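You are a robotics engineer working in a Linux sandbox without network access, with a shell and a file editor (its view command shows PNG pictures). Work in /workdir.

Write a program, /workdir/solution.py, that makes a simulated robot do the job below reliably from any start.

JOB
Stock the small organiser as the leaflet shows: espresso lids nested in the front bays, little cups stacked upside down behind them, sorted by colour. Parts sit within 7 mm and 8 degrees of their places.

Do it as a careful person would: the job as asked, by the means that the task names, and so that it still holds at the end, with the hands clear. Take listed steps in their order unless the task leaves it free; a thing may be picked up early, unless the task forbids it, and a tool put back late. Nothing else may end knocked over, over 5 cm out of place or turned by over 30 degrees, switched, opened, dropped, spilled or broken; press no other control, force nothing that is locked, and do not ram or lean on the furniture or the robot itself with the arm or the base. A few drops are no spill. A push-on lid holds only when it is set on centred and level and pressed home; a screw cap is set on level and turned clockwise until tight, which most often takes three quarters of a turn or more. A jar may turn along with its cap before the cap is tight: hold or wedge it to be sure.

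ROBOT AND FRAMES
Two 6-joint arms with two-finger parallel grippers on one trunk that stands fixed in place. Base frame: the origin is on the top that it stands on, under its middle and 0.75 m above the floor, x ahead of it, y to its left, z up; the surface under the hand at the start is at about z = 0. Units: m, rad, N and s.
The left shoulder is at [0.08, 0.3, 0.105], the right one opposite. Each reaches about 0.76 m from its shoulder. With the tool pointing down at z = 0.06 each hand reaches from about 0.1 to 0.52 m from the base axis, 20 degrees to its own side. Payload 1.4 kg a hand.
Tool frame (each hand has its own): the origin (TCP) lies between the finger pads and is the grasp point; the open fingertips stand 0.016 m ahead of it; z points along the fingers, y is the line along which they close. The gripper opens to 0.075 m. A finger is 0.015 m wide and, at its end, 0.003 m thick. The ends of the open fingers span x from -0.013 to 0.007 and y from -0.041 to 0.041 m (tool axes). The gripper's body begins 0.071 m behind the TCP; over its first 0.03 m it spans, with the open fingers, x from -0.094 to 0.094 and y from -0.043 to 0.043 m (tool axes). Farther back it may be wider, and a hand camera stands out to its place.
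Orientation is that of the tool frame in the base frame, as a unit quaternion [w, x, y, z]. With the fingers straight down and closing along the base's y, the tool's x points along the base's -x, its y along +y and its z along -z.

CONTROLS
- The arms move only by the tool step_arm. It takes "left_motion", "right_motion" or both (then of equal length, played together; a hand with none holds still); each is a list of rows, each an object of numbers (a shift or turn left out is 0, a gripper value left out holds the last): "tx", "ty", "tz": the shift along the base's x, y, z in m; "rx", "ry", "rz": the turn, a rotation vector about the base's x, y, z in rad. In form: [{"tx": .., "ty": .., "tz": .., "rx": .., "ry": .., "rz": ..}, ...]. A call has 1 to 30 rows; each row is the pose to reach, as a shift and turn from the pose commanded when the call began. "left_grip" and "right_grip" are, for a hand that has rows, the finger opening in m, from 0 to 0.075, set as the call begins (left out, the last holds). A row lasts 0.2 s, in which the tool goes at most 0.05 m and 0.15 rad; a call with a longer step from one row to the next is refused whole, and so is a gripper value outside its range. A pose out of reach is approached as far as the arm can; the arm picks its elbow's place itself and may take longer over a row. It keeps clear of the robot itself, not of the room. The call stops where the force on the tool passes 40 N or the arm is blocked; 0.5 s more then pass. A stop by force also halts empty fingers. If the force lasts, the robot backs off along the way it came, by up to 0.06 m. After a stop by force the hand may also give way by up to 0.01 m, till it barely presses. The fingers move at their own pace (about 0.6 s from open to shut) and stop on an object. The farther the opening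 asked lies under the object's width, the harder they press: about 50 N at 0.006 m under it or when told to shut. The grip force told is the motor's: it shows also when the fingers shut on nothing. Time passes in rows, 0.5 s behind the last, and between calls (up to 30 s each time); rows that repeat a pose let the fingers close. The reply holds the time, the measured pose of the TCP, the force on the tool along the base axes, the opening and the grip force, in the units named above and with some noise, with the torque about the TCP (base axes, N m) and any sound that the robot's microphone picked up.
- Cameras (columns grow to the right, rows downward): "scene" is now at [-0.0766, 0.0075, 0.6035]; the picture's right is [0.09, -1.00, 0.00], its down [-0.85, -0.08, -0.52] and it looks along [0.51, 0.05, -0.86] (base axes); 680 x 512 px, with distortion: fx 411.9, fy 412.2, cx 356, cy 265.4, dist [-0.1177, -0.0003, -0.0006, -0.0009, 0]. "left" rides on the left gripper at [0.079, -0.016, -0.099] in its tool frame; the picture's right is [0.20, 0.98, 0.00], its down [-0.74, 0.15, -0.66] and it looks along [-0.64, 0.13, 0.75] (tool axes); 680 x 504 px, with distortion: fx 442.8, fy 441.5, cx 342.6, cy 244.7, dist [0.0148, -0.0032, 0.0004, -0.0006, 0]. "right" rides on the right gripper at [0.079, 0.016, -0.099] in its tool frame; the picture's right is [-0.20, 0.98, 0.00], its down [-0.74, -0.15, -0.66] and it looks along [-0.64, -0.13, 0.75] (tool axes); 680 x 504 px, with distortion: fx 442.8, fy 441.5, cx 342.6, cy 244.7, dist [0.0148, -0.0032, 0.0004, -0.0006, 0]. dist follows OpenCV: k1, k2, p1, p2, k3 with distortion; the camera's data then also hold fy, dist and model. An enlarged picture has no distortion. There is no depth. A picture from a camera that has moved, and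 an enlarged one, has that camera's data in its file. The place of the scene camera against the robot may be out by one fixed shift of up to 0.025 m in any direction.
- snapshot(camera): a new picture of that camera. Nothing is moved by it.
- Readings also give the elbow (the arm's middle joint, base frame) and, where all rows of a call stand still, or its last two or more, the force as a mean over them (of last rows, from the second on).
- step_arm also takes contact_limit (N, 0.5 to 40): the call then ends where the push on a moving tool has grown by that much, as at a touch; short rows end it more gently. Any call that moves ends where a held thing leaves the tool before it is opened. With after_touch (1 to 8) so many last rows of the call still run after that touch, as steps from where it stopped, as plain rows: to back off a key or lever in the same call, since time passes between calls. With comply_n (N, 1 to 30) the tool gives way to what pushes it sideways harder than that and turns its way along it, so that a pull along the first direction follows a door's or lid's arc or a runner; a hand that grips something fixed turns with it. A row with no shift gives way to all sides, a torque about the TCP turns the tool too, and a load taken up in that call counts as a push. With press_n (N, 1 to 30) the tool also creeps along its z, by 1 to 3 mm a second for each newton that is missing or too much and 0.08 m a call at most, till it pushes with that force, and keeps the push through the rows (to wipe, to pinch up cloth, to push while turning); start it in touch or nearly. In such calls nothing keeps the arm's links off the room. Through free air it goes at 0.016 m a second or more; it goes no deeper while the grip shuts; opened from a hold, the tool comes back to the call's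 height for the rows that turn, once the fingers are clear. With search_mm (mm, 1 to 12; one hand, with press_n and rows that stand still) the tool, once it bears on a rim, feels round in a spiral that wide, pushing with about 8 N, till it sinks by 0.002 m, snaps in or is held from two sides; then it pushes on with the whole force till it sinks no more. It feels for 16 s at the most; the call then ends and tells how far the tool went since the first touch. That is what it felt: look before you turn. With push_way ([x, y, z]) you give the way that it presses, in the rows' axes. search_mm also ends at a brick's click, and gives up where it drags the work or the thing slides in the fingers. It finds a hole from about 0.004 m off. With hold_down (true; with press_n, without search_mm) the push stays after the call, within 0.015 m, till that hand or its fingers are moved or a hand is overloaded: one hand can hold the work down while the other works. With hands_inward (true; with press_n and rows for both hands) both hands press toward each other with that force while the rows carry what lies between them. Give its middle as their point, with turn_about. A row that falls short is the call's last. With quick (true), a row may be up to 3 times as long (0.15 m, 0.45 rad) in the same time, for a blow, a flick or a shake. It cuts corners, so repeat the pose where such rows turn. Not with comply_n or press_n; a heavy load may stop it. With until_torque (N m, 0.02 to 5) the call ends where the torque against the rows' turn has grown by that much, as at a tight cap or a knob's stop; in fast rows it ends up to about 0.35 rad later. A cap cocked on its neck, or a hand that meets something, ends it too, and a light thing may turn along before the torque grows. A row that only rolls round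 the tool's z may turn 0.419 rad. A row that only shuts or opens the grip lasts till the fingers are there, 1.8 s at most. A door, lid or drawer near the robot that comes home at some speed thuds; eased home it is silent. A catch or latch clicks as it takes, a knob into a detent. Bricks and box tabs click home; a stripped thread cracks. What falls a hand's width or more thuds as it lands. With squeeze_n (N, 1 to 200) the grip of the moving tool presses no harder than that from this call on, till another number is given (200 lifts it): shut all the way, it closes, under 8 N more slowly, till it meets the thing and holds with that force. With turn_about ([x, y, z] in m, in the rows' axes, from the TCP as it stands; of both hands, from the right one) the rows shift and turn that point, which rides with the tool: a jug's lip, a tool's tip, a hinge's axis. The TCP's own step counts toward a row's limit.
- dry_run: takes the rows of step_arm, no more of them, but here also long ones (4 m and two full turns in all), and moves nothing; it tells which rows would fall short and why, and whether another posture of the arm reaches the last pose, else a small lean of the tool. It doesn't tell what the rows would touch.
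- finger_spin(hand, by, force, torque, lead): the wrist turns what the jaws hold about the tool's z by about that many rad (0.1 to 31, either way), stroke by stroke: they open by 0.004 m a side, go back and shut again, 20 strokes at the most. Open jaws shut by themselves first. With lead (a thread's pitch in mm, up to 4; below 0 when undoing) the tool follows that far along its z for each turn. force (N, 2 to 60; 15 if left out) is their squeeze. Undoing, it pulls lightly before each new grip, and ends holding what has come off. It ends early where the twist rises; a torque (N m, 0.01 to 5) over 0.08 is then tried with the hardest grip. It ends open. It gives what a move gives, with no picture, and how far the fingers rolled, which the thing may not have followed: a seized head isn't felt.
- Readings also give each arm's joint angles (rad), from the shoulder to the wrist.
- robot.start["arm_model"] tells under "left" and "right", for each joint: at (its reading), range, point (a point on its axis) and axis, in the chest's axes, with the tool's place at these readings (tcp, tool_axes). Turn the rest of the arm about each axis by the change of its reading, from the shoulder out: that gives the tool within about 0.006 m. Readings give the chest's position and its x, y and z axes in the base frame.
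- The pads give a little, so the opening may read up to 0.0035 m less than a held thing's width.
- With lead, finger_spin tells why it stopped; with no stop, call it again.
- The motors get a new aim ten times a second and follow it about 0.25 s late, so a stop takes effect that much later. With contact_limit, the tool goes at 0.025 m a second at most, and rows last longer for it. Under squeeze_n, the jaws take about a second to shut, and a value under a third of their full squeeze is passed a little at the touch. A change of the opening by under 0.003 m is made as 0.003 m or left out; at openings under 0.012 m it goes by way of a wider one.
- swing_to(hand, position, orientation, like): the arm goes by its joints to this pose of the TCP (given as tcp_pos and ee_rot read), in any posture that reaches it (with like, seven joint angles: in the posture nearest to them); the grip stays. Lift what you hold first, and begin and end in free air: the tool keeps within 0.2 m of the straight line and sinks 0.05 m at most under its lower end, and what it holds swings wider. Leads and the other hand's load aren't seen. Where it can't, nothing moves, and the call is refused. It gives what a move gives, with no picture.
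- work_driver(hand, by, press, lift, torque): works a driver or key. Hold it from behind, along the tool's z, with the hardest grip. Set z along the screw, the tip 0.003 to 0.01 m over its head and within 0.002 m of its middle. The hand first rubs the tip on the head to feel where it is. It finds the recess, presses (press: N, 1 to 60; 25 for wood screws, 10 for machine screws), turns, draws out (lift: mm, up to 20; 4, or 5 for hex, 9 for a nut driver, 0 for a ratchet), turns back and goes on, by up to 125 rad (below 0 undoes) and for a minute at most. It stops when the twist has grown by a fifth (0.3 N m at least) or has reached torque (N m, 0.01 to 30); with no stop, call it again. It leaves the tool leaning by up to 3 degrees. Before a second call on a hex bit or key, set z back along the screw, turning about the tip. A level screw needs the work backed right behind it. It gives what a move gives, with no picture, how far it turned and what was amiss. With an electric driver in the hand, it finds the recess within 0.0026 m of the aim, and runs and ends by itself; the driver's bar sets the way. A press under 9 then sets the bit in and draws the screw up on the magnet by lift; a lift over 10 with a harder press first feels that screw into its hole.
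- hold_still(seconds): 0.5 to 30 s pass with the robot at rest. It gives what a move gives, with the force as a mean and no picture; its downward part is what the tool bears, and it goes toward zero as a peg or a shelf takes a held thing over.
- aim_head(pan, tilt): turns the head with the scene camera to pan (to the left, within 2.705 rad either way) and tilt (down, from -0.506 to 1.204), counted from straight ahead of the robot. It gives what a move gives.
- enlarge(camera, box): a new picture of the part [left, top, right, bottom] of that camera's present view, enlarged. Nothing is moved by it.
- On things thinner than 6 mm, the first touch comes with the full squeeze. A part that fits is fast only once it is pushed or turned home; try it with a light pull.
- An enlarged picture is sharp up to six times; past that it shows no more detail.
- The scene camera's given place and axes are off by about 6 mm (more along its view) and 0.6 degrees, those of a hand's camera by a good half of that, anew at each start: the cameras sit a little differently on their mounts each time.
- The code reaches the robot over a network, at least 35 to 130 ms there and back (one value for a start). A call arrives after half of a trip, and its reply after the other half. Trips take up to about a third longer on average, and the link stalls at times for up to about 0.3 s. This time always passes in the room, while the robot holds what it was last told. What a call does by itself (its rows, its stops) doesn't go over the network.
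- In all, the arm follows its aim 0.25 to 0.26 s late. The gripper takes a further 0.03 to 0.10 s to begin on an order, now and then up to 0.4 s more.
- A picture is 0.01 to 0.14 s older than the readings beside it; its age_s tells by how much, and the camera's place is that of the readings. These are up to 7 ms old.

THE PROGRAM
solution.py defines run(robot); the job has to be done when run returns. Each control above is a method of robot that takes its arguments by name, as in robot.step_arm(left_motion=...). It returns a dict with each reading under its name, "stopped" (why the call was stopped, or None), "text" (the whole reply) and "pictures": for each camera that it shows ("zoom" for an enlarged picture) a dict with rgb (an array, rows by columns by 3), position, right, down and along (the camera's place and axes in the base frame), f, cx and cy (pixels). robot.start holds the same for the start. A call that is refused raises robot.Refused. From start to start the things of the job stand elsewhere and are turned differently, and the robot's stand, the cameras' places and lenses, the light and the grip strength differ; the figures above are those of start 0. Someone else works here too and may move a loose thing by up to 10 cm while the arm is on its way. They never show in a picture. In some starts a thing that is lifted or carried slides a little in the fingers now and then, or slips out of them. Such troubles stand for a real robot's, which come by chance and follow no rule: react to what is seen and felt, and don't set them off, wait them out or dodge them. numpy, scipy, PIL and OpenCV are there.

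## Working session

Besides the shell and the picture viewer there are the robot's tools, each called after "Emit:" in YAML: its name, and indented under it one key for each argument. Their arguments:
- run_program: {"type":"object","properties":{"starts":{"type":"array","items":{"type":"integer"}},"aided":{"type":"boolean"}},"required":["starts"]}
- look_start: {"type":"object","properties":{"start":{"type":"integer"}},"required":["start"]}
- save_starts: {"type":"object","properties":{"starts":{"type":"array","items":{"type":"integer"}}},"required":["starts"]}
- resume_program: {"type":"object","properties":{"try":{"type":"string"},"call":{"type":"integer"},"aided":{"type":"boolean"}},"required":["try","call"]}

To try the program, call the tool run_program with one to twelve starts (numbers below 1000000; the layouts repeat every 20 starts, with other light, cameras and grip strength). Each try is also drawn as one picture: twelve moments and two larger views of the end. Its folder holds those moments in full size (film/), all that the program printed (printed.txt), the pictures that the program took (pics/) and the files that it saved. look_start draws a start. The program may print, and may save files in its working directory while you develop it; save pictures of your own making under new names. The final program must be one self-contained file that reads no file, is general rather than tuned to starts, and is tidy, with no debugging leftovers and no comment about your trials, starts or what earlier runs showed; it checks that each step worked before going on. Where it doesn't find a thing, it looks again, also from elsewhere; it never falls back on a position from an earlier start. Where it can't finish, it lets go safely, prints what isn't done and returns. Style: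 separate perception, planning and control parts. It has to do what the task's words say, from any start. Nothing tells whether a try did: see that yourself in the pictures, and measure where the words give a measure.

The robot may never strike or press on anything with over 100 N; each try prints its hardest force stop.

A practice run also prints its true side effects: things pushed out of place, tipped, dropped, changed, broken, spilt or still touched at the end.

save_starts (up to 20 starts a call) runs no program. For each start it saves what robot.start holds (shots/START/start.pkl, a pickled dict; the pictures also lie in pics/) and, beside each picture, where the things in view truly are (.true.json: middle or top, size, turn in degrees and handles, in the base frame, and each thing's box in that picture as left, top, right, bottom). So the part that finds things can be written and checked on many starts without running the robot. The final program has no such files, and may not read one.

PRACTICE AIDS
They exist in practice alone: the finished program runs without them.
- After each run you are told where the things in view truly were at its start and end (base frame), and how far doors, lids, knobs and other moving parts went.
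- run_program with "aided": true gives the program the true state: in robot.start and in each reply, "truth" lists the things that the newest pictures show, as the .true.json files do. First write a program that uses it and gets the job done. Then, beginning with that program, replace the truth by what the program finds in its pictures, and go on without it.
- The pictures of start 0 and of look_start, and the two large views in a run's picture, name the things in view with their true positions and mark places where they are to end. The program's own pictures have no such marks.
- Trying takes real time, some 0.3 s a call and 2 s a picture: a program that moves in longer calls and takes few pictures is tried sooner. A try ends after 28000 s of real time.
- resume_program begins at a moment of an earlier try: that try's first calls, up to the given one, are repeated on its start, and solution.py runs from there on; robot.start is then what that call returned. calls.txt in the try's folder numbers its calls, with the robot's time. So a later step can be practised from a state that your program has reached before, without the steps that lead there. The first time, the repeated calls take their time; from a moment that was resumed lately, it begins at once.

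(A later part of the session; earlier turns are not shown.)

View /workdir/v/a.png

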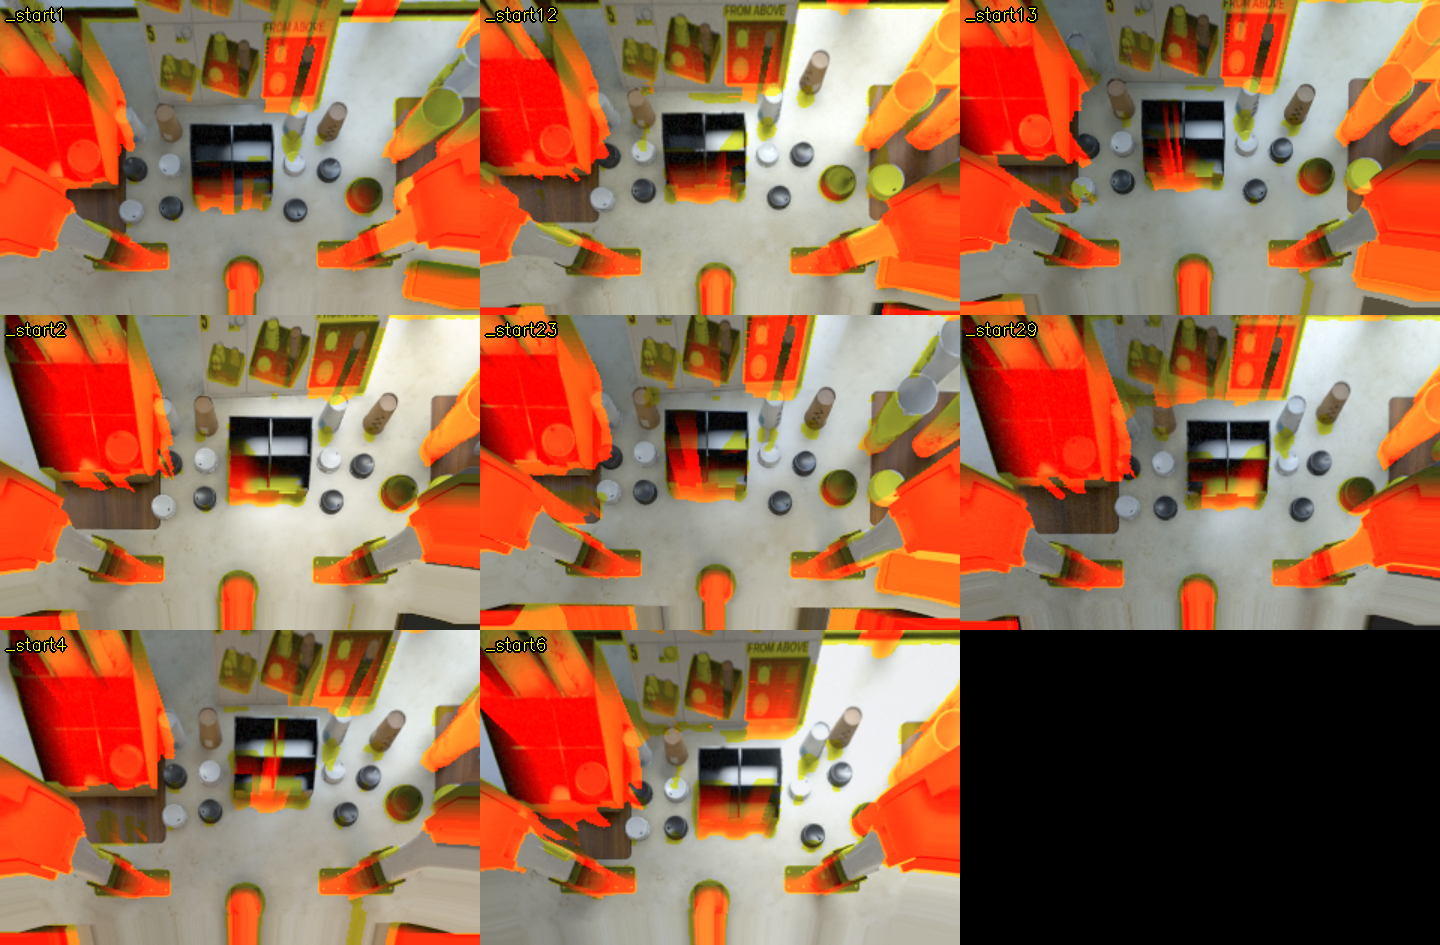

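```bash
cd /workdir; ls; wc -l src/*; cat src/a_base.py src/b_shapes.py
```

```text
dev.py
dump.py
e.py
explib.py
fingerposes.pkl
geo1.py
geo2.py
geo3.py
geo4.py
kin.py
mont.py
pics
rec.py
runs
shots
solution.py
src
start0
t1.py
t2.py
t3.py
t4.py
t5.py
v
   86 src/a_base.py
  186 src/b_shapes.py
  172 src/c_edges.py
  108 src/d_parts.py
  219 src/e_survey.py
  105 src/f_arm_model.py
  116 src/h_control.py
  992 total
"""Stocks the small organiser with espresso cups and lids as its leaflet shows.

Perception fits the outlines of known shapes to the edges in the pictures.
Planning chooses the hand, the grasp and the way for each part.
Control moves the arms, and the job at the end of the file ties the three together.
"""
import itertools
from dataclasses import dataclass

import cv2
import numpy as np
from scipy import ndimage
from scipy.spatial.transform import Rotation

MM = 0.001
DEG = np.pi / 180
UP = np.array([0.0, 0.0, 1.0])
HANDS = ("left", "right")


# =============================================================================
# Poses (4 x 4 matrices)
# =============================================================================

def make_pose(position=(0, 0, 0), rotation=None):
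    pose = np.eye(4)
    pose[:3, 3] = position
    if rotation is not None:
        pose[:3, :3] = rotation
    return pose


def turn(vector):
    return cv2.Rodrigues(np.asarray(vector, float))[0]


def turn_vector(rotation):
    return Rotation.from_matrix(rotation).as_rotvec()


def upright(position, yaw=0.0):
    return make_pose(position, turn(yaw * UP))


def inverse(pose):
    return make_pose(-pose[:3, :3].T @ pose[:3, 3], pose[:3, :3].T)


def apply(pose, points):
    """Points carried by a pose; with a stack of poses, one result for each."""
    points = np.asarray(points, float)
    if pose.ndim == 3 and points.ndim == 2:
        return points @ pose[:, :3, :3].transpose(0, 2, 1) + pose[:, None, :3, 3]
    return points @ np.swapaxes(pose[..., :3, :3], -1, -2) + pose[..., :3, 3]


def moved(pose, step):
    """The pose shifted by step[:3] and turned about its own origin by step[3:]."""
    return make_pose(pose[:3, 3] + step[:3], turn(step[3:]) @ pose[:3, :3])


def shifted(pose, shift):
    return make_pose(pose[:3, 3] + shift, pose[:3, :3])


def difference(goal, pose):
    """The step that moves pose to goal."""
    return np.r_[goal[:3, 3] - pose[:3, 3], turn_vector(goal[:3, :3] @ pose[:3, :3].T)]


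def yaw_of(pose):
    return np.arctan2(pose[1, 0] - pose[0, 1], pose[0, 0] + pose[1, 1])


def angle_between(a, b):
    return np.arctan2(np.linalg.norm(np.cross(a, b)), np.dot(a, b))


def wrap(angle, period=2 * np.pi):
    return (angle + period / 2) % period - period / 2


def ring(radius, height, angles):
    return np.c_[radius * np.cos(angles), radius * np.sin(angles), np.full(len(angles), height)]


# =============================================================================
# Shapes of the things (each has its origin in the middle of its foot)
# =============================================================================

def sample_lines(lines, pitch):
    """Evenly spaced points on straight lines, with the lines' directions."""
    points, tangents = [], []
    for a, b in lines:
        a, b = np.asarray(a, float), np.asarray(b, float)
        length = np.linalg.norm(b - a)
        count = max(int(length / pitch), 1)
        points.append(a + np.outer((np.arange(count) + 0.5) / count, b - a))
        tangents.append(np.tile((b - a) / length, (count, 1)))
    return np.vstack(points), np.vstack(tangents)


@dataclass(frozen=True)
class RoundShape:
    """A thing like a cut cone that stands on a short, slightly wider rim."""
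    name: str
    radius: float        # of the rim
    rim_height: float
    cone_radius: float   # of the cone where it leaves the rim
    top_radius: float
    height: float
    face_radius: float   # of the crease that runs round the top face
    pitch: float         # from one to the next in a stack
    period: float        # the turn after which it looks the same again

    def outline(self, eye):
        """The edges to be seen from eye: points and their directions."""
        facing, distance = np.arctan2(eye[1], eye[0]), np.hypot(eye[0], eye[1]) + 1e-9
        slope = (self.cone_radius - self.top_radius) / (self.height - self.rim_height)
        flank = np.arccos(np.clip((self.top_radius - slope * (eye[2] - self.height)) / distance, -1, 1))
        skirt = np.arccos(np.clip(self.radius / distance, -1, 1))
        angles = wrap(np.linspace(0, 2 * np.pi, 96, endpoint=False) + 0.01)
        side = np.abs(angles)
        arcs = [(self.radius, 0.0, angles[side < skirt]),
                (self.radius, self.rim_height, angles[(side > skirt) & (side < flank)]),
                (self.top_radius, self.height, angles[side > flank]),
                (self.face_radius, self.height, angles[side < flank][::2])]
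        points = [ring(r, z, facing + a) for r, z, a in arcs]
        tangents = [ring(1, 0, facing + a + np.pi / 2) for _, _, a in arcs]
        if flank < 0.9 * np.pi:
            ends = np.array([facing - flank, facing + flank])
            lines = zip(ring(self.cone_radius, self.rim_height, ends), ring(self.top_radius, self.height, ends))
            flanks = sample_lines(lines, 2.5 * MM)
            points.append(flanks[0])
            tangents.append(flanks[1])
        return np.vstack(points), np.vstack(tangents)

    def hull(self):
        angles = np.linspace(0, 2 * np.pi, 24, endpoint=False)
        return np.vstack([ring(self.radius, 0, angles), ring(self.radius, self.rim_height, angles),
                          ring(self.top_radius, self.height, angles)])


@dataclass(frozen=True)
class SqueezedShape:
    """A round shape that a grip has put out of shape by the matrix warp."""
    whole: RoundShape
    warp: np.ndarray

    def outline(self, eye):
        points, tangents = self.whole.outline(np.linalg.solve(self.warp, eye))
        return points @ self.warp.T, tangents @ self.warp.T


@dataclass(frozen=True)
class CrownShape:
    """What shows of a round shape that stands in a bay."""
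    whole: RoundShape

    def outline(self, eye):
        points, tangents = self.whole.outline(eye)
        upper = points[:, 2] > 0.5 * self.whole.height
        return points[upper], tangents[upper]


@dataclass(frozen=True)
class OrganiserShape:
    """The organiser: x runs from its low front to its high back, y to the left."""
    half_depth: float = 78.3 * MM
    half_width: float = 100.5 * MM
    foot: float = 2.5 * MM
    front_height: float = 35.1 * MM
    height: float = 66.1 * MM
    knee: float = 19.7 * MM
    notch_height: float = 18.9 * MM
    notch_from: float = 28.1 * MM
    notch_to: float = 71.8 * MM
    wall: float = 3.0 * MM
    cross_height: float = 48.0 * MM    # of the wall between the front and the back bays
    middle_drop: float = 3.0 * MM      # of the wall between the left and the right bays, below the sides

    def outline(self, eye):
        a, b, low, high = self.half_depth, self.half_width, self.front_height, self.height
        inner = b - self.wall
        lines = [((x, -inner, high), (x, inner, high)) for x in (a, a - self.wall)]
        front = [(0, low), (self.notch_from, low), (self.notch_from, self.notch_height),
                 (self.notch_to, self.notch_height), (self.notch_to, low), (inner, low)]
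        for s in (-1, 1):
            edges = [[(-a, s * y, z) for y, z in front]]
            edges += [[(-a, s * y, low), (self.knee, s * y, high), (a, s * y, high)] for y in (b, inner)]
            half = s * self.wall / 2
            edges += [[(x, half, z - self.middle_drop) for x, z in ((-a, low), (self.knee, high), (a, high))],
                      [(half, y, self.cross_height) for y in (-inner, inner)]]
            for edge in edges:
                lines += zip(edge, edge[1:])
            if s * eye[1] > b + 0.02:
                lines.append(((-a, s * b, self.foot), (a, s * b, self.foot)))
            if s * eye[1] > b or eye[0] > a:
                lines.append(((a, s * b, self.foot), (a, s * b, high)))
            if eye[0] < -a:
                lines += [((-a, s * y, self.foot), (-a, s * y, low)) for y in (b, inner)]
        if eye[0] < -a - 0.02:
            lines.append(((-a, -b, self.foot), (-a, b, self.foot)))
        return sample_lines(lines, 3 * MM)

    def hull(self):
        a, b = self.half_depth, self.half_width
        side = [(-a, 0), (a, 0), (a, self.height), (self.knee, self.height), (-a, self.front_height)]
        return np.array([(x, y, z) for x, z in side for y in (-b, b)])


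@dataclass(frozen=True)
class FingersShape:
    """The two fingers in the tool frame, at an opening of gap."""
    gap: float

    # One finger's outline as its hand camera sees it (mm; y counts outward from the pad).
    EDGES = (((6.2, 2.5, 13.5), (6.4, 7.0, -13.0)), ((6.4, 7.0, -13.0), (6.7, 12.3, -26.2)),
             ((-6.0, 0, 15.1), (-23.0, 0, -5.0)), ((-23.0, 0, -5.0), (-34.7, 0, -30.0)),
             ((5.0, 0, 15.3), (-6.0, 0, 15.1)), ((5.0, 0, 15.3), (5.0, 1.2, 15.3)))
    # Two convex pieces that hold the finger.
    PIECES = (((7, 0, 16), (7, 2.6, 16), (-6, 0, 16), (-6, 2.6, 16), (7, 7, -13), (7, 0, -13), (-23, 0, -5),
               (-27, 0, -13), (-20, 7, -13)),
              ((7, 7, -13), (7, 0, -13), (-27, 0, -13), (-20, 7, -13), (8, 0, -60), (8, 25, -60),
               (-48, 0, -60), (-48, 25, -60), (-35, 0, -30)))

    def _both(self, points):
        points = np.array(points) * MM + (0, self.gap / 2, 0)
        return [points, points * (1, -1, 1)]

    def outline(self, eye):
        return sample_lines(np.vstack(self._both(self.EDGES)), 2 * MM)

    def hulls(self):
        rail = np.array(list(itertools.product((22, -50), (-75, 75), (-68, -90)))) * MM
        return [hull for piece in self.PIECES for hull in self._both(piece)] + [rail]


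LID = RoundShape("lid", 32.5 * MM, 4.0 * MM, 31.3 * MM, 27.2 * MM, 14.8 * MM, 26.0 * MM, 5.5 * MM, 2 * np.pi)
CUP = RoundShape("cup", 30.9 * MM, 2.2 * MM, 30.4 * MM, 22.5 * MM, 62.0 * MM, 22.1 * MM, 12.0 * MM, np.pi)
ORGANISER = OrganiserShape()


# The marks by which a part's turn is told: the lid's sip hole, and the cup's print
# (degrees round the axis and mm above the rim; it repeats after half a turn).
SIP_HOLE_AT = 19.8 * MM
CUP_PATCH = (127, 8, 165, 24)
CUP_SPRIG = (((78, 49), (99, 42), (82, 44)), ((47, 36), (70, 43), (64, 37)), ((73, 36), (98, 28), (80, 29)),
             ((47, 22), (69, 29), (63, 23)), ((72, 22), (97, 14), (79, 15)), ((47, 8), (70, 16), (64, 9)),
             ((73, 55), (77, 45), (77, 39), (66, 10), (77, 39), (77, 45)))


@dataclass(frozen=True)
class Bay:
    """One step of the leaflet: so many parts of one shape and colour, stacked at a place in the organiser."""
    shape: RoundShape
    colour: str
    count: int
    floor: tuple    # its middle

    def seat(self, level):
        return make_pose(self.floor + level * self.shape.pitch * UP)

    def __str__(self):
        return f"{self.colour} {self.shape.name}s"


BAY_HALF_SIZE = np.array([36.8, 48.0]) * MM
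LEAFLET = (Bay(CUP, "white", 2, (38.3 * MM, 49.5 * MM, 28 * MM)), Bay(CUP, "brown", 2, (38.3 * MM, -49.5 * MM, 28 * MM)),
           Bay(LID, "black", 4, (-38.3 * MM, -49.5 * MM, 6 * MM)), Bay(LID, "white", 3, (-38.3 * MM, 49.5 * MM, 6 * MM)))
```

```bash
cd /workdir; cat src/c_edges.py src/d_parts.py
```

```text
# =============================================================================
# Perception: pictures, and outlines fitted to their edges
# =============================================================================

class View:
    """A picture with its lens and the pose of its camera."""

    def __init__(self, picture, pose=None):
        self.rgb = np.asarray(picture["rgb"], np.float32)
        self.height, self.width = self.rgb.shape[:2]
        self.focal = np.array([picture["f"], picture.get("fy", picture["f"])])
        self.centre = np.array([picture["cx"], picture["cy"]])
        self.bend = picture["dist"][0] if "dist" in picture else 0.0
        if pose is None:
            axes = np.c_[picture["right"], picture["down"], picture["along"]]
            pose = make_pose(picture["position"], Rotation.from_matrix(axes).as_matrix())
        self.pose = pose
        self.smooth = cv2.GaussianBlur(self.rgb, (0, 0), 1.0)
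        self.open = np.zeros((self.height, self.width), np.uint8)
        self.open[3:-3, 3:-3] = 1
        self._edge_maps = {}

    @property
    def eye(self):
        return self.pose[:3, 3]

    def project(self, points):
        local = (np.asarray(points) - self.eye) @ self.pose[:3, :3]
        flat = local[..., :2] / np.maximum(local[..., 2:], 0.005)
        square = np.minimum((flat ** 2).sum(-1, keepdims=True), 2.0)
        return flat * (1 + self.bend * square) * self.focal + self.centre

    def pixel_size(self, point):
        """Metres to a pixel at this point."""
        return max((point - self.eye) @ self.pose[:3, 2], 0.03) / self.focal[0]

    def cover(self, points, margin=4):
        """Marks the pixels behind the convex hull of these points as hidden."""
        hull = cv2.convexHull(np.clip(self.project(points), -5000, 5000).astype(np.int32))
        cv2.fillConvexPoly(self.open, hull, 0)
        cv2.polylines(self.open, [hull], True, 0, 2 * margin)

    def shows(self, pixels):
        u = np.clip(np.rint(pixels[..., 0]), 0, self.width - 1).astype(int)
        v = np.clip(np.rint(pixels[..., 1]), 0, self.height - 1).astype(int)
        return self.open[v, u] > 0

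    def read(self, pixels, image=None):
        """Interpolates the image at a grid (rows x columns x 2) of pixels."""
        image = self.smooth if image is None else image
        return cv2.remap(image, pixels.astype(np.float32), None, cv2.INTER_LINEAR,
                         borderMode=cv2.BORDER_REPLICATE)

    def edge_map(self, blur):
        """Edge strength and doubled edge angle as a vector in each pixel, widened by blur."""
        if blur not in self._edge_maps:
            gx = cv2.Sobel(self.smooth, cv2.CV_32F, 1, 0, scale=1 / 8)
            gy = cv2.Sobel(self.smooth, cv2.CV_32F, 0, 1, scale=1 / 8)
            xx, yy, xy = (gx * gx).mean(2), (gy * gy).mean(2), (gx * gy).mean(2)
            field = np.dstack([xx - yy, 2 * xy]) / (xx + yy + 3.0 ** 2)[..., None]
            self._edge_maps[blur] = cv2.GaussianBlur(field * self.open[..., None], (0, 0), blur)
        return self._edge_maps[blur]


def outline_in(view, shape, pose):
    """The shape's outline as this view would show it: points, their pixels and pixel normals."""
    points, tangents = shape.outline(apply(inverse(pose), view.eye))
    points, tangents = apply(pose, points), tangents @ pose[:3, :3].T
    pixels = view.project(points)
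    along = view.project(points + 1e-4 * tangents) - pixels
    along /= np.linalg.norm(along, axis=1, keepdims=True) + 1e-12
    return points, pixels, np.c_[along[:, 1], -along[:, 0]]


def edges_across(view, pixels, normals, reach):
    """The edges met along each normal within reach pixels: their offsets and strengths (0 to 1)."""
    steps = np.arange(-reach - 2, reach + 3)
    tangents = np.c_[-normals[:, 1], normals[:, 0]]
    line = pixels[:, None] + steps[None, :, None] * normals[:, None]
    sides = [view.read(line + s * tangents[:, None]) for s in (-3, -1, 1, 3)]
    profile = sum(sides) / 4
    slope = np.sqrt(((profile[:, 2:] - profile[:, :-2]) ** 2).mean(2)) / 2
    lengthwise = np.sqrt(((sides[3] - sides[0]) ** 2).mean(2))[:, 2:-2] / 6
    before, middle, after = slope[:, :-2], slope[:, 1:-1], slope[:, 2:]
    peak = (middle > before) & (middle >= after) & view.shows(line[:, 2:-2])
    offsets = steps[2:-2] + np.where(peak, 0.5 * (before - after) / np.minimum(
        before - 2 * middle + after, -1e-6), 0)
    strength = middle ** 2 / (middle ** 2 + 2.0 ** 2 + 4 * lengthwise ** 2)
    return offsets, strength * peak


@dataclass
class Fit:
    pose: np.ndarray
    support: float      # how well edges back the part of the outline that is in view, 0 to 1
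    seen: float         # the share of the outline that is in view
    spread: np.ndarray  # covariance of the pose

    @property
    def merit(self):
        return self.support * self.seen ** 0.5


def belief(shift, tilt, yaw=None, height=None):
    """The covariance of a pose, from its standard deviations."""
    yaw = tilt if yaw is None else yaw
    height = shift if height is None else height
    return np.diag(np.array([shift, shift, height, tilt, tilt, yaw]) ** 2)


def fit_outline(view, shape, pose, spread, start=None, widths=(5, 3, 2, 1.3, 1.0, 0.8)):
    """Draws the outline onto the nearest edges, from a prior pose with the given covariance."""
    prior, pose = pose, pose if start is None else start
    stiffness = np.linalg.inv(spread)
    for width in widths:
        points, pixels, normals = outline_in(view, shape, pose)
        shown = view.shows(pixels)
        if shown.sum() < 12:
            return Fit(prior, 0.0, 0.0, spread)
        points, pixels, normals = points[shown], pixels[shown], normals[shown]
        offsets, strength = edges_across(view, pixels, normals, int(3 * width) + 1)
        push = np.stack([((view.project(points + 1e-4 * axis) - pixels) * normals).sum(1) / 1e-4
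                         for axis in np.eye(3)], 1)
        jacobian = np.c_[push, np.cross(points - pose[:3, 3], push)]
        step, to_prior = np.zeros(6), difference(prior, pose)
        for _ in range(5):
            nearness = strength * np.exp(-0.5 * ((offsets - (jacobian @ step)[:, None]) / width) ** 2)
            total = nearness.sum(1) + 1e-9
            weight = total / (total + 0.2) / (2 * width) ** 2
            aim = (nearness * offsets).sum(1) / total
            information = jacobian.T @ (jacobian * weight[:, None]) + stiffness
            step = np.linalg.solve(information, jacobian.T @ (weight * aim) + stiffness @ to_prior)
        pose = moved(pose, step)
    nearness = strength * np.exp(-0.5 * ((offsets - (jacobian @ step)[:, None]) / 1.2) ** 2)
    return Fit(pose, float(nearness.max(1).mean()), float(shown.mean()), np.linalg.inv(information))


def score_shifts(view, shape, pose, shifts, blur, count=90):
    """How well the picture's edges follow the outline at each of many shifts of the pose."""
    points, _, normals = outline_in(view, shape, pose)
    chosen = np.linspace(0, len(points) - 1, min(count, len(points))).astype(int)
    points, normals = points[chosen], normals[chosen]
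    doubled = np.c_[normals[:, 0] ** 2 - normals[:, 1] ** 2, 2 * normals[:, 0] * normals[:, 1]]
    pixels = view.project(points[None] + shifts[:, None])
    agreement = (view.read(pixels, view.edge_map(blur)) * doubled).sum(2)
    shown = view.shows(pixels)
    return (agreement * shown).sum(1) / np.sqrt(len(points) * np.maximum(shown.sum(1), 1))


def search_outline(view, shape, pose, spread, reach, depth=0.0, yaws=(0.0,), tries=4):
    """The best fit within reach across the line of sight and within depth along it."""
    sight = pose[:3, 3] - view.eye
    sight /= np.linalg.norm(sight)
    across = np.cross(sight, view.pose[:3, 0])
    across /= np.linalg.norm(across)
    pitch = max(4 * view.pixel_size(pose[:3, 3]), reach / 20)
    flat = pitch * np.arange(-int(reach / pitch), int(reach / pitch) + 1)
    deep = np.linspace(-depth, depth, 2 * int(np.ceil(depth / 0.008)) + 1)
    grid = np.stack(np.meshgrid(flat, flat, deep, indexing="ij"), -1)
    shifts = grid @ np.array([across, np.cross(sight, across), sight])
    starts = []
    for yaw in yaws:
        turned = pose @ upright((0, 0, 0), yaw)
        scores = score_shifts(view, shape, turned, shifts.reshape(-1, 3), 3).reshape(grid.shape[:3])
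        peaks = scores >= ndimage.maximum_filter(scores, (3, 3, 1))
        starts += [(s, turned, shift) for s, shift in zip(scores[peaks], shifts[peaks])]
    starts.sort(key=lambda start: -start[0])
    fits = [fit_outline(view, shape, pose, spread, shifted(turned, shift))
            for _, turned, shift in starts[:tries]]
    return max(fits, key=lambda fit: fit.merit)


# =============================================================================
# Perception: colours and marks of the parts
# =============================================================================

def colours_at(view, pose, points, normals=None):
    """The colours at a grid of points of a thing, and where the view really shows them."""
    points = apply(pose, points)
    pixels = view.project(points)
    shown = view.shows(pixels)
    if normals is not None:
        sight = view.eye - points
        facing = (sight * (normals @ pose[:3, :3].T)).sum(-1) / np.linalg.norm(sight, axis=-1)
        shown &= facing > 0.25
    return view.read(pixels, view.rgb), shown


def cone_grid(shape, angles, heights):
    """Points and normals on the slanted wall, a row for each height."""
    radii = np.interp(heights, (shape.rim_height, shape.height), (shape.cone_radius, shape.top_radius))
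    slope = (shape.cone_radius - shape.top_radius) / (shape.height - shape.rim_height)
    points = np.array([ring(r, z, angles) for r, z in zip(radii, heights)])
    return points, np.broadcast_to(ring(1, slope, angles) / np.hypot(1, slope), points.shape)


def colour_of(view, shape, pose):
    """'white', 'black' or 'brown', judged against the table round the part."""
    angles = np.linspace(0, 2 * np.pi, 48, endpoint=False)
    wall = cone_grid(shape, angles, shape.height * np.linspace(0.45, 0.85, 5))
    own, own_shown = colours_at(view, pose, *wall)
    around, around_shown = colours_at(view, pose, np.array([ring(r, 0, angles) for r in (0.042, 0.048, 0.054)]))
    if own_shown.sum() < 10 or around_shown.sum() < 10:
        return None
    own, around = np.median(own[own_shown], 0) + 3, around[around_shown] + 3
    table = np.median(around[around.sum(1) >= np.percentile(around.sum(1), 60)], 0)
    relative = own / table
    if shape is CUP:
        return "brown" if relative[0] > 1.6 * relative[2] else "white" if relative.mean() > 0.28 else None
    return "white" if relative.mean() > 0.36 else "black"


def peak_of(scores, period):
    """The angle of the best of evenly spaced scores, its score, and the best score well away from it."""
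    best, count = int(np.argmax(scores)), len(scores)
    apart = np.abs(wrap((np.arange(count) - best) * period / count, period)) > 25 * DEG
    return best * period / count, scores[best], scores[apart].max()


def sip_hole_turn(view, pose):
    """The turn about a lid's axis that brings its sip hole onto its -x axis, or None."""
    angles = np.arange(360) * DEG
    radii = np.arange(15.0, 24.1, 0.5) * MM
    colours, shown = colours_at(view, pose, np.array([ring(r, LID.height, angles + np.pi) for r in radii]))
    level = np.log(colours.mean(2) + 12)
    sideways = np.abs(wrap(angles))[None] * SIP_HOLE_AT
    scores = []
    for centre in SIP_HOLE_AT + np.array([-0.8, 0, 0.8]) * MM:
        size = np.hypot(sideways / (4.4 * MM), (radii[:, None] - centre) / (2.2 * MM))
        border = (size > 1.2) & (size < 1.9)
        pieces = [size < 0.85, border & (radii[:, None] < centre - 1.5 * MM),
                  border & (wrap(angles)[None] * SIP_HOLE_AT > 4 * MM),
                  border & (wrap(angles)[None] * SIP_HOLE_AT < -4 * MM)]
        hole, *beside = [slide(level, piece) / piece.sum() for piece in pieces]
        hidden = slide(~shown, size < 1.3) > 0.5
        scores.append(np.where(hidden, 0, np.mean(beside, 0) + np.min(beside, 0) - 2 * hole) / 2)
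    angle, best, rival = peak_of(np.max(scores, 0), 2 * np.pi)
    return angle if best > 0.12 and best > 1.6 * rival else None


def slide(values, pattern):
    """The sum of values under a pattern, for each circular shift of the pattern along the rows."""
    spectrum = np.fft.rfft(values.astype(float), axis=1) * np.fft.rfft(pattern.astype(float), axis=1).conj()
    return np.fft.irfft(spectrum.sum(0), values.shape[1])


def print_turn(view, pose, colour):
    """The turn about a cup's axis that brings its print where the leaflet has it, or None."""
    heights = np.arange(4.0, 58.0) * MM
    colours, shown = colours_at(view, pose, *cone_grid(CUP, np.arange(360) * DEG, heights))
    level = np.log(colours + 8)
    patch, sprig = np.zeros((2, len(heights), 360), np.uint8)
    for half in (0, 180):
        cv2.rectangle(patch, (CUP_PATCH[0] + half, CUP_PATCH[1] - 4), (CUP_PATCH[2] + half, CUP_PATCH[3] - 4), 1, -1)
        for leaf in CUP_SPRIG:
            cv2.fillPoly(sprig, [np.array(leaf) + (half, -4)], 1)

    def detail(image):
        weight = shown.astype(float)
        near, far = (ndimage.gaussian_filter(image * weight, s, mode=("nearest", "wrap")) / np.maximum(
            ndimage.gaussian_filter(weight, s, mode=("nearest", "wrap")), 1e-3) for s in ((0.7, 1.2), (5, 8)))
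        return (near - far) * weight

    scores, power, energy = 0, 0, 0
    for image, pattern in ((level[..., 2] - level[..., 0], patch * (0.8 if colour == "white" else 0.6)),
                           (-level.mean(2), sprig * (1.0 if colour == "white" else 0.6))):
        near, far = (ndimage.gaussian_filter(pattern, s, mode=("nearest", "wrap")) for s in ((0.7, 1.2), (5, 8)))
        seen = detail(image)
        scores, power = scores + slide(seen, near - far), power + slide(shown, (near - far) ** 2)
        energy += (seen ** 2).sum()
    angle, best, rival = peak_of((scores / np.sqrt((power + 5) * (energy + 1e-6)))[:180], np.pi)
    return angle if best > 0.15 and best > 2 * rival else None


def mark_turn(view, shape, pose, colour):
    """The turn about the part's axis that makes yaw 0 the leaflet's; None if its mark can't be seen."""
    angle = sip_hole_turn(view, pose) if shape is LID else print_turn(view, pose, colour)
    return None if angle is None else wrap(angle, shape.period)
```

```bash
cd /workdir; cat src/e_survey.py
```

```text
# =============================================================================
# Perception: the whole table in the scene camera
# =============================================================================

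GRID_PITCH = 4 * MM
GRID_ORIGIN = np.array([-0.1, -0.64])
GRID = GRID_ORIGIN + GRID_PITCH * np.stack(np.meshgrid(np.arange(210), np.arange(320), indexing="ij"), -1)
TALLEST = 0.15


@dataclass(eq=False)
class Part:
    shape: RoundShape
    colour: str
    pose: np.ndarray
    marked: bool = False    # whether the pose's yaw is that of the part's mark

    @property
    def place(self):
        return self.pose[:3, 3]

    def __str__(self):
        return f"{self.colour} {self.shape.name} at ({self.place[0]:.3f}, {self.place[1]:.3f})"


def flat_shifts(xs, ys, z=0.0):
    return np.stack(np.meshgrid(xs, ys, [z], indexing="ij"), -1).reshape(-1, 3)


def on_table(view, point):
    """Where the line of sight through the point meets the table."""
    return view.eye + (point - view.eye) * view.eye[2] / (view.eye[2] - point[2])


def find_organiser(view):
    """The organiser anywhere before the robot, in a picture of the whole table."""
    starts = []
    for x, y, yaw in itertools.product((0.27, 0.41), (-0.2, 0.0, 0.2), np.arange(-30, 31, 5) * DEG):
        shifts = flat_shifts(np.arange(-0.07, 0.07, 0.005), np.arange(-0.1, 0.1, 0.005))
        scores = score_shifts(view, ORGANISER, upright((x, y, 0), yaw), shifts, 2.5)
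        starts.append((scores.max(), upright((x, y, 0) + shifts[scores.argmax()], yaw)))
    starts.sort(key=lambda start: -start[0])
    spread = belief(0.02, 0.7 * DEG, yaw=5 * DEG)
    return max((fit_outline(view, ORGANISER, pose, spread) for _, pose in starts[:6]), key=lambda fit: fit.merit)


def round_things(view):
    """Whatever looks like a lid or a cup standing on the table, the likeliest first: (shape, fit)."""
    tile, steps = 0.08, np.arange(-0.04, 0.04, 0.0025)
    xs, ys = 0.08 + tile * np.arange(7), -0.48 + tile * np.arange(13)
    shifts, spread, found = flat_shifts(steps, steps), belief(0.005, 0.3 * DEG, height=0.002), []
    for shape in (LID, CUP):
        scores = np.block([[score_shifts(view, shape, make_pose((x, y, 0)), shifts, 1, 50).reshape(len(steps), -1)
                            for y in ys] for x in xs])
        peaks = np.argwhere((scores >= ndimage.maximum_filter(scores, 9)) & (scores > 0.15))
        for i, j in sorted(peaks, key=lambda peak: -scores[tuple(peak)])[:30]:
            pose = make_pose((xs[0] + steps[0] + 0.0025 * i, ys[0] + steps[0] + 0.0025 * j, 0))
            fit = fit_outline(view, shape, pose, spread, widths=(1.5, 1.0, 0.8))
            if fit.seen > 0.5 and fit.merit > 0.36:
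                found.append((shape, fit))
    return sorted(found, key=lambda item: -item[1].merit)


def clutter_heights(view, organiser):
    """How high something unknown may stand on each grid cell, given where the view shows bare table or mat."""
    level = np.log(cv2.GaussianBlur(view.rgb, (0, 0), 1.5) + 6)
    sample = view.project(apply(organiser, flat_shifts(np.linspace(-0.18, -0.11, 8), np.linspace(-0.1, 0.1, 12))))
    relative = level - np.median(view.read(sample[None], level)[0], 0)
    slope = np.hypot(*np.gradient(level.mean(2)))
    table = (relative.mean(2) > -1.0) & (relative[..., 0] - relative[..., 2] < 0.3) & (slope < 0.035)
    mat = (relative[..., 0] - relative[..., 1] > 0.3) & (relative[..., 0] > -1.8)
    _, nearest = ndimage.distance_transform_edt(view.open == 0, return_indices=True)
    table = ndimage.binary_opening(table[tuple(nearest)], np.ones((3, 3)))
    labels, count = ndimage.label(table)
    large = np.flatnonzero(np.bincount(labels.ravel(), minlength=count + 1) > 2500)
    bare = np.isin(labels, large[large > 0]) | ndimage.binary_opening(mat[tuple(nearest)], np.ones((3, 3)))
    taken = ndimage.binary_opening(~bare, np.ones((8, 8))).astype(np.float32)
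    heights, standing = np.zeros(GRID.shape[:2]), np.ones(GRID.shape[:2], bool)
    for z in np.arange(0, TALLEST + 0.001, 0.01):
        standing &= view.read(view.project(np.dstack([GRID, np.full(GRID.shape[:2], z)])), taken) > 0.5
        heights[standing] = z
    return heights


class Table:
    """What is known of the things on the table."""

    def __init__(self):
        self.organiser = None
        self.loose = []
        self.stocked = {bay: [] for bay in LEAFLET}    # the parts' poses in the organiser
        self.clutter = None

    def lacking(self, bay):
        return bay.count - len(self.stocked[bay])

    def loose_for(self, bay):
        return [part for part in self.loose if part.shape is bay.shape and part.colour == bay.colour]

    def all_found(self):
        return all(len(self.loose_for(bay)) >= self.lacking(bay) for bay in LEAFLET)

    def in_bays(self):
        return [Part(bay.shape, bay.colour, self.organiser @ pose) for bay in LEAFLET for pose in self.stocked[bay]]

    def is_free(self, place):
        """Whether a part that isn't known yet could stand here."""
        outside = np.abs(apply(inverse(self.organiser), place)[:2]) - (ORGANISER.half_depth, ORGANISER.half_width)
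        return outside.max() > 0.02 and all(np.linalg.norm(part.place - place) > 0.052 for part in self.loose)


class Surveyor:
    """Keeps the table up to date with the scene camera. The arms must be out of its sight."""
    AIMS = ((0.0, 0.95), (-0.45, 0.95), (0.45, 0.95), (0.0, 1.2))

    def __init__(self, robot, table):
        self.robot, self.table = robot, table
        self.aim = None
        self.lift, self.twist = 0.0, np.eye(3)    # by which the camera's given pose is put right

    def _view(self, picture):
        view = View(picture)
        view.pose = make_pose(view.eye + self.lift * UP, view.pose[:3, :3] @ self.twist)
        return view

    def wide(self, aim):
        if aim != self.aim:
            self.robot.aim_head(pan=aim[0], tilt=aim[1])
            self.aim = aim
        return self._view(self.robot.snapshot(camera="scene")["pictures"]["scene"])

    def enlarged(self, wide, points):
        """A new, enlarged picture of where these points lie in the wide view."""
        pixels, whole = wide.project(points), np.array([wide.width, wide.height])
        size = whole * np.clip(((np.ptp(pixels, axis=0) + 24) / whole).max(), 1 / 5, 1)
        corner = np.clip((pixels.min(0) + pixels.max(0) - size) / 2, 0, whole - size)
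        box = [int(value) for value in (*corner, *(corner + size))]
        return self._view(self.robot.enlarge(camera="scene", box=box)["pictures"]["zoom"])

    def survey(self):
        """Returns whether the organiser was found."""
        for aim in self.AIMS:
            if self._track_organiser(self.wide(aim)):
                break
        else:
            return False
        wide = self.latest if self.aim == self.AIMS[0] else self.wide(self.AIMS[0])
        self.table.loose = [part for part in self.table.loose if self._still_there(wide, part)]
        self._cover(wide, [])
        if not self.table.all_found():
            self._discover(wide)
        for aim in self.AIMS[1:]:
            if not self.table.all_found():
                self._discover(self._cover(self.wide(aim), []))
        self.table.clutter = clutter_heights(self._cover(wide, self.table.loose), self.table.organiser)
        return True

    def _cover(self, view, parts):
        view.cover(apply(self.table.organiser, ORGANISER.hull()), 2)
        for part in parts + self.table.in_bays():
            view.cover(apply(part.pose, part.shape.hull()), 3)
        return view

    def _track_organiser(self, wide):
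        self.latest, known = wide, self.table.organiser
        if known is not None:
            fit = fit_outline(wide, ORGANISER, known, belief(4 * MM, 0.05 * DEG, yaw=2 * DEG, height=0.2 * MM))
            step = difference(fit.pose, known)
            if fit.merit > 0.4 and np.linalg.norm(step[:3]) < 2 * MM and abs(step[5]) < 1 * DEG:
                return True
        fit = find_organiser(wide)
        if fit.merit < 0.35:
            return False
        close = self.enlarged(wide, apply(fit.pose, ORGANISER.hull()))
        tilt = 0.7 * DEG if known is None else 0.1 * DEG
        fit = search_outline(close, ORGANISER, upright(fit.pose[:3, 3], yaw_of(fit.pose)),
                             belief(0.015, tilt, yaw=2 * DEG), 6 * MM, 8 * MM)
        self.last_fit = fit
        if fit.merit < 0.4:
            return False
        if known is None:
            level = upright((0, 0, 0), yaw_of(fit.pose))[:3, :3] @ fit.pose[:3, :3].T
            place = close.eye + level @ (fit.pose[:3, 3] - close.eye)
            self.lift, self.twist = -place[2], close.pose[:3, :3].T @ level @ close.pose[:3, :3]
            wide.pose = make_pose(wide.eye + self.lift * UP, wide.pose[:3, :3] @ self.twist)
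            self.table.organiser = upright(place * (1, 1, 0), yaw_of(fit.pose))
        else:
            self.table.organiser = upright(on_table(close, fit.pose[:3, 3]), yaw_of(fit.pose))
        return True

    def _still_there(self, wide, part):
        fit = fit_outline(wide, part.shape, part.pose, belief(3 * MM, 0.3 * DEG, height=1 * MM), widths=(1.5, 1.0, 0.8))
        return fit.merit > 0.36 and np.linalg.norm(fit.pose[:3, 3] - part.place) < 4 * MM

    def _discover(self, wide):
        """Adds the parts that the wide view hints at and an enlarged one bears out."""
        hints = [(shape, fit.pose) for shape, fit in round_things(wide)]
        for _ in range(8):
            hints = [hint for hint in hints if self.table.is_free(hint[1][:3, 3])]
            if not hints or self.table.all_found():
                return
            near = [np.linalg.norm(pose[:3, 3] - hints[0][1][:3, 3]) < 0.15 for _, pose in hints]
            group = list(itertools.compress(hints, near))
            hints = list(itertools.compress(hints, np.logical_not(near)))
            close = self.enlarged(wide, np.vstack([apply(pose, shape.hull()) for shape, pose in group]))
            spread = belief(5 * MM, 0.3 * DEG, height=3 * MM)
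            fits = [(shape, search_outline(close, shape, pose, spread, 6 * MM, tries=2)) for shape, pose in group]
            for shape, fit in sorted(fits, key=lambda item: -item[1].merit):
                self._admit(close, shape, fit)

    def _admit(self, view, shape, fit):
        place, colour = on_table(view, fit.pose[:3, 3]), colour_of(view, shape, fit.pose)
        if fit.merit > 0.42 and colour and self.table.is_free(place):
            angle = mark_turn(view, shape, fit.pose, colour)
            if angle is not None or fit.merit > 0.6:
                yaw = yaw_of(fit.pose) + (angle or 0.0)
                self.table.loose.append(Part(shape, colour, upright(place, yaw), angle is not None))
```

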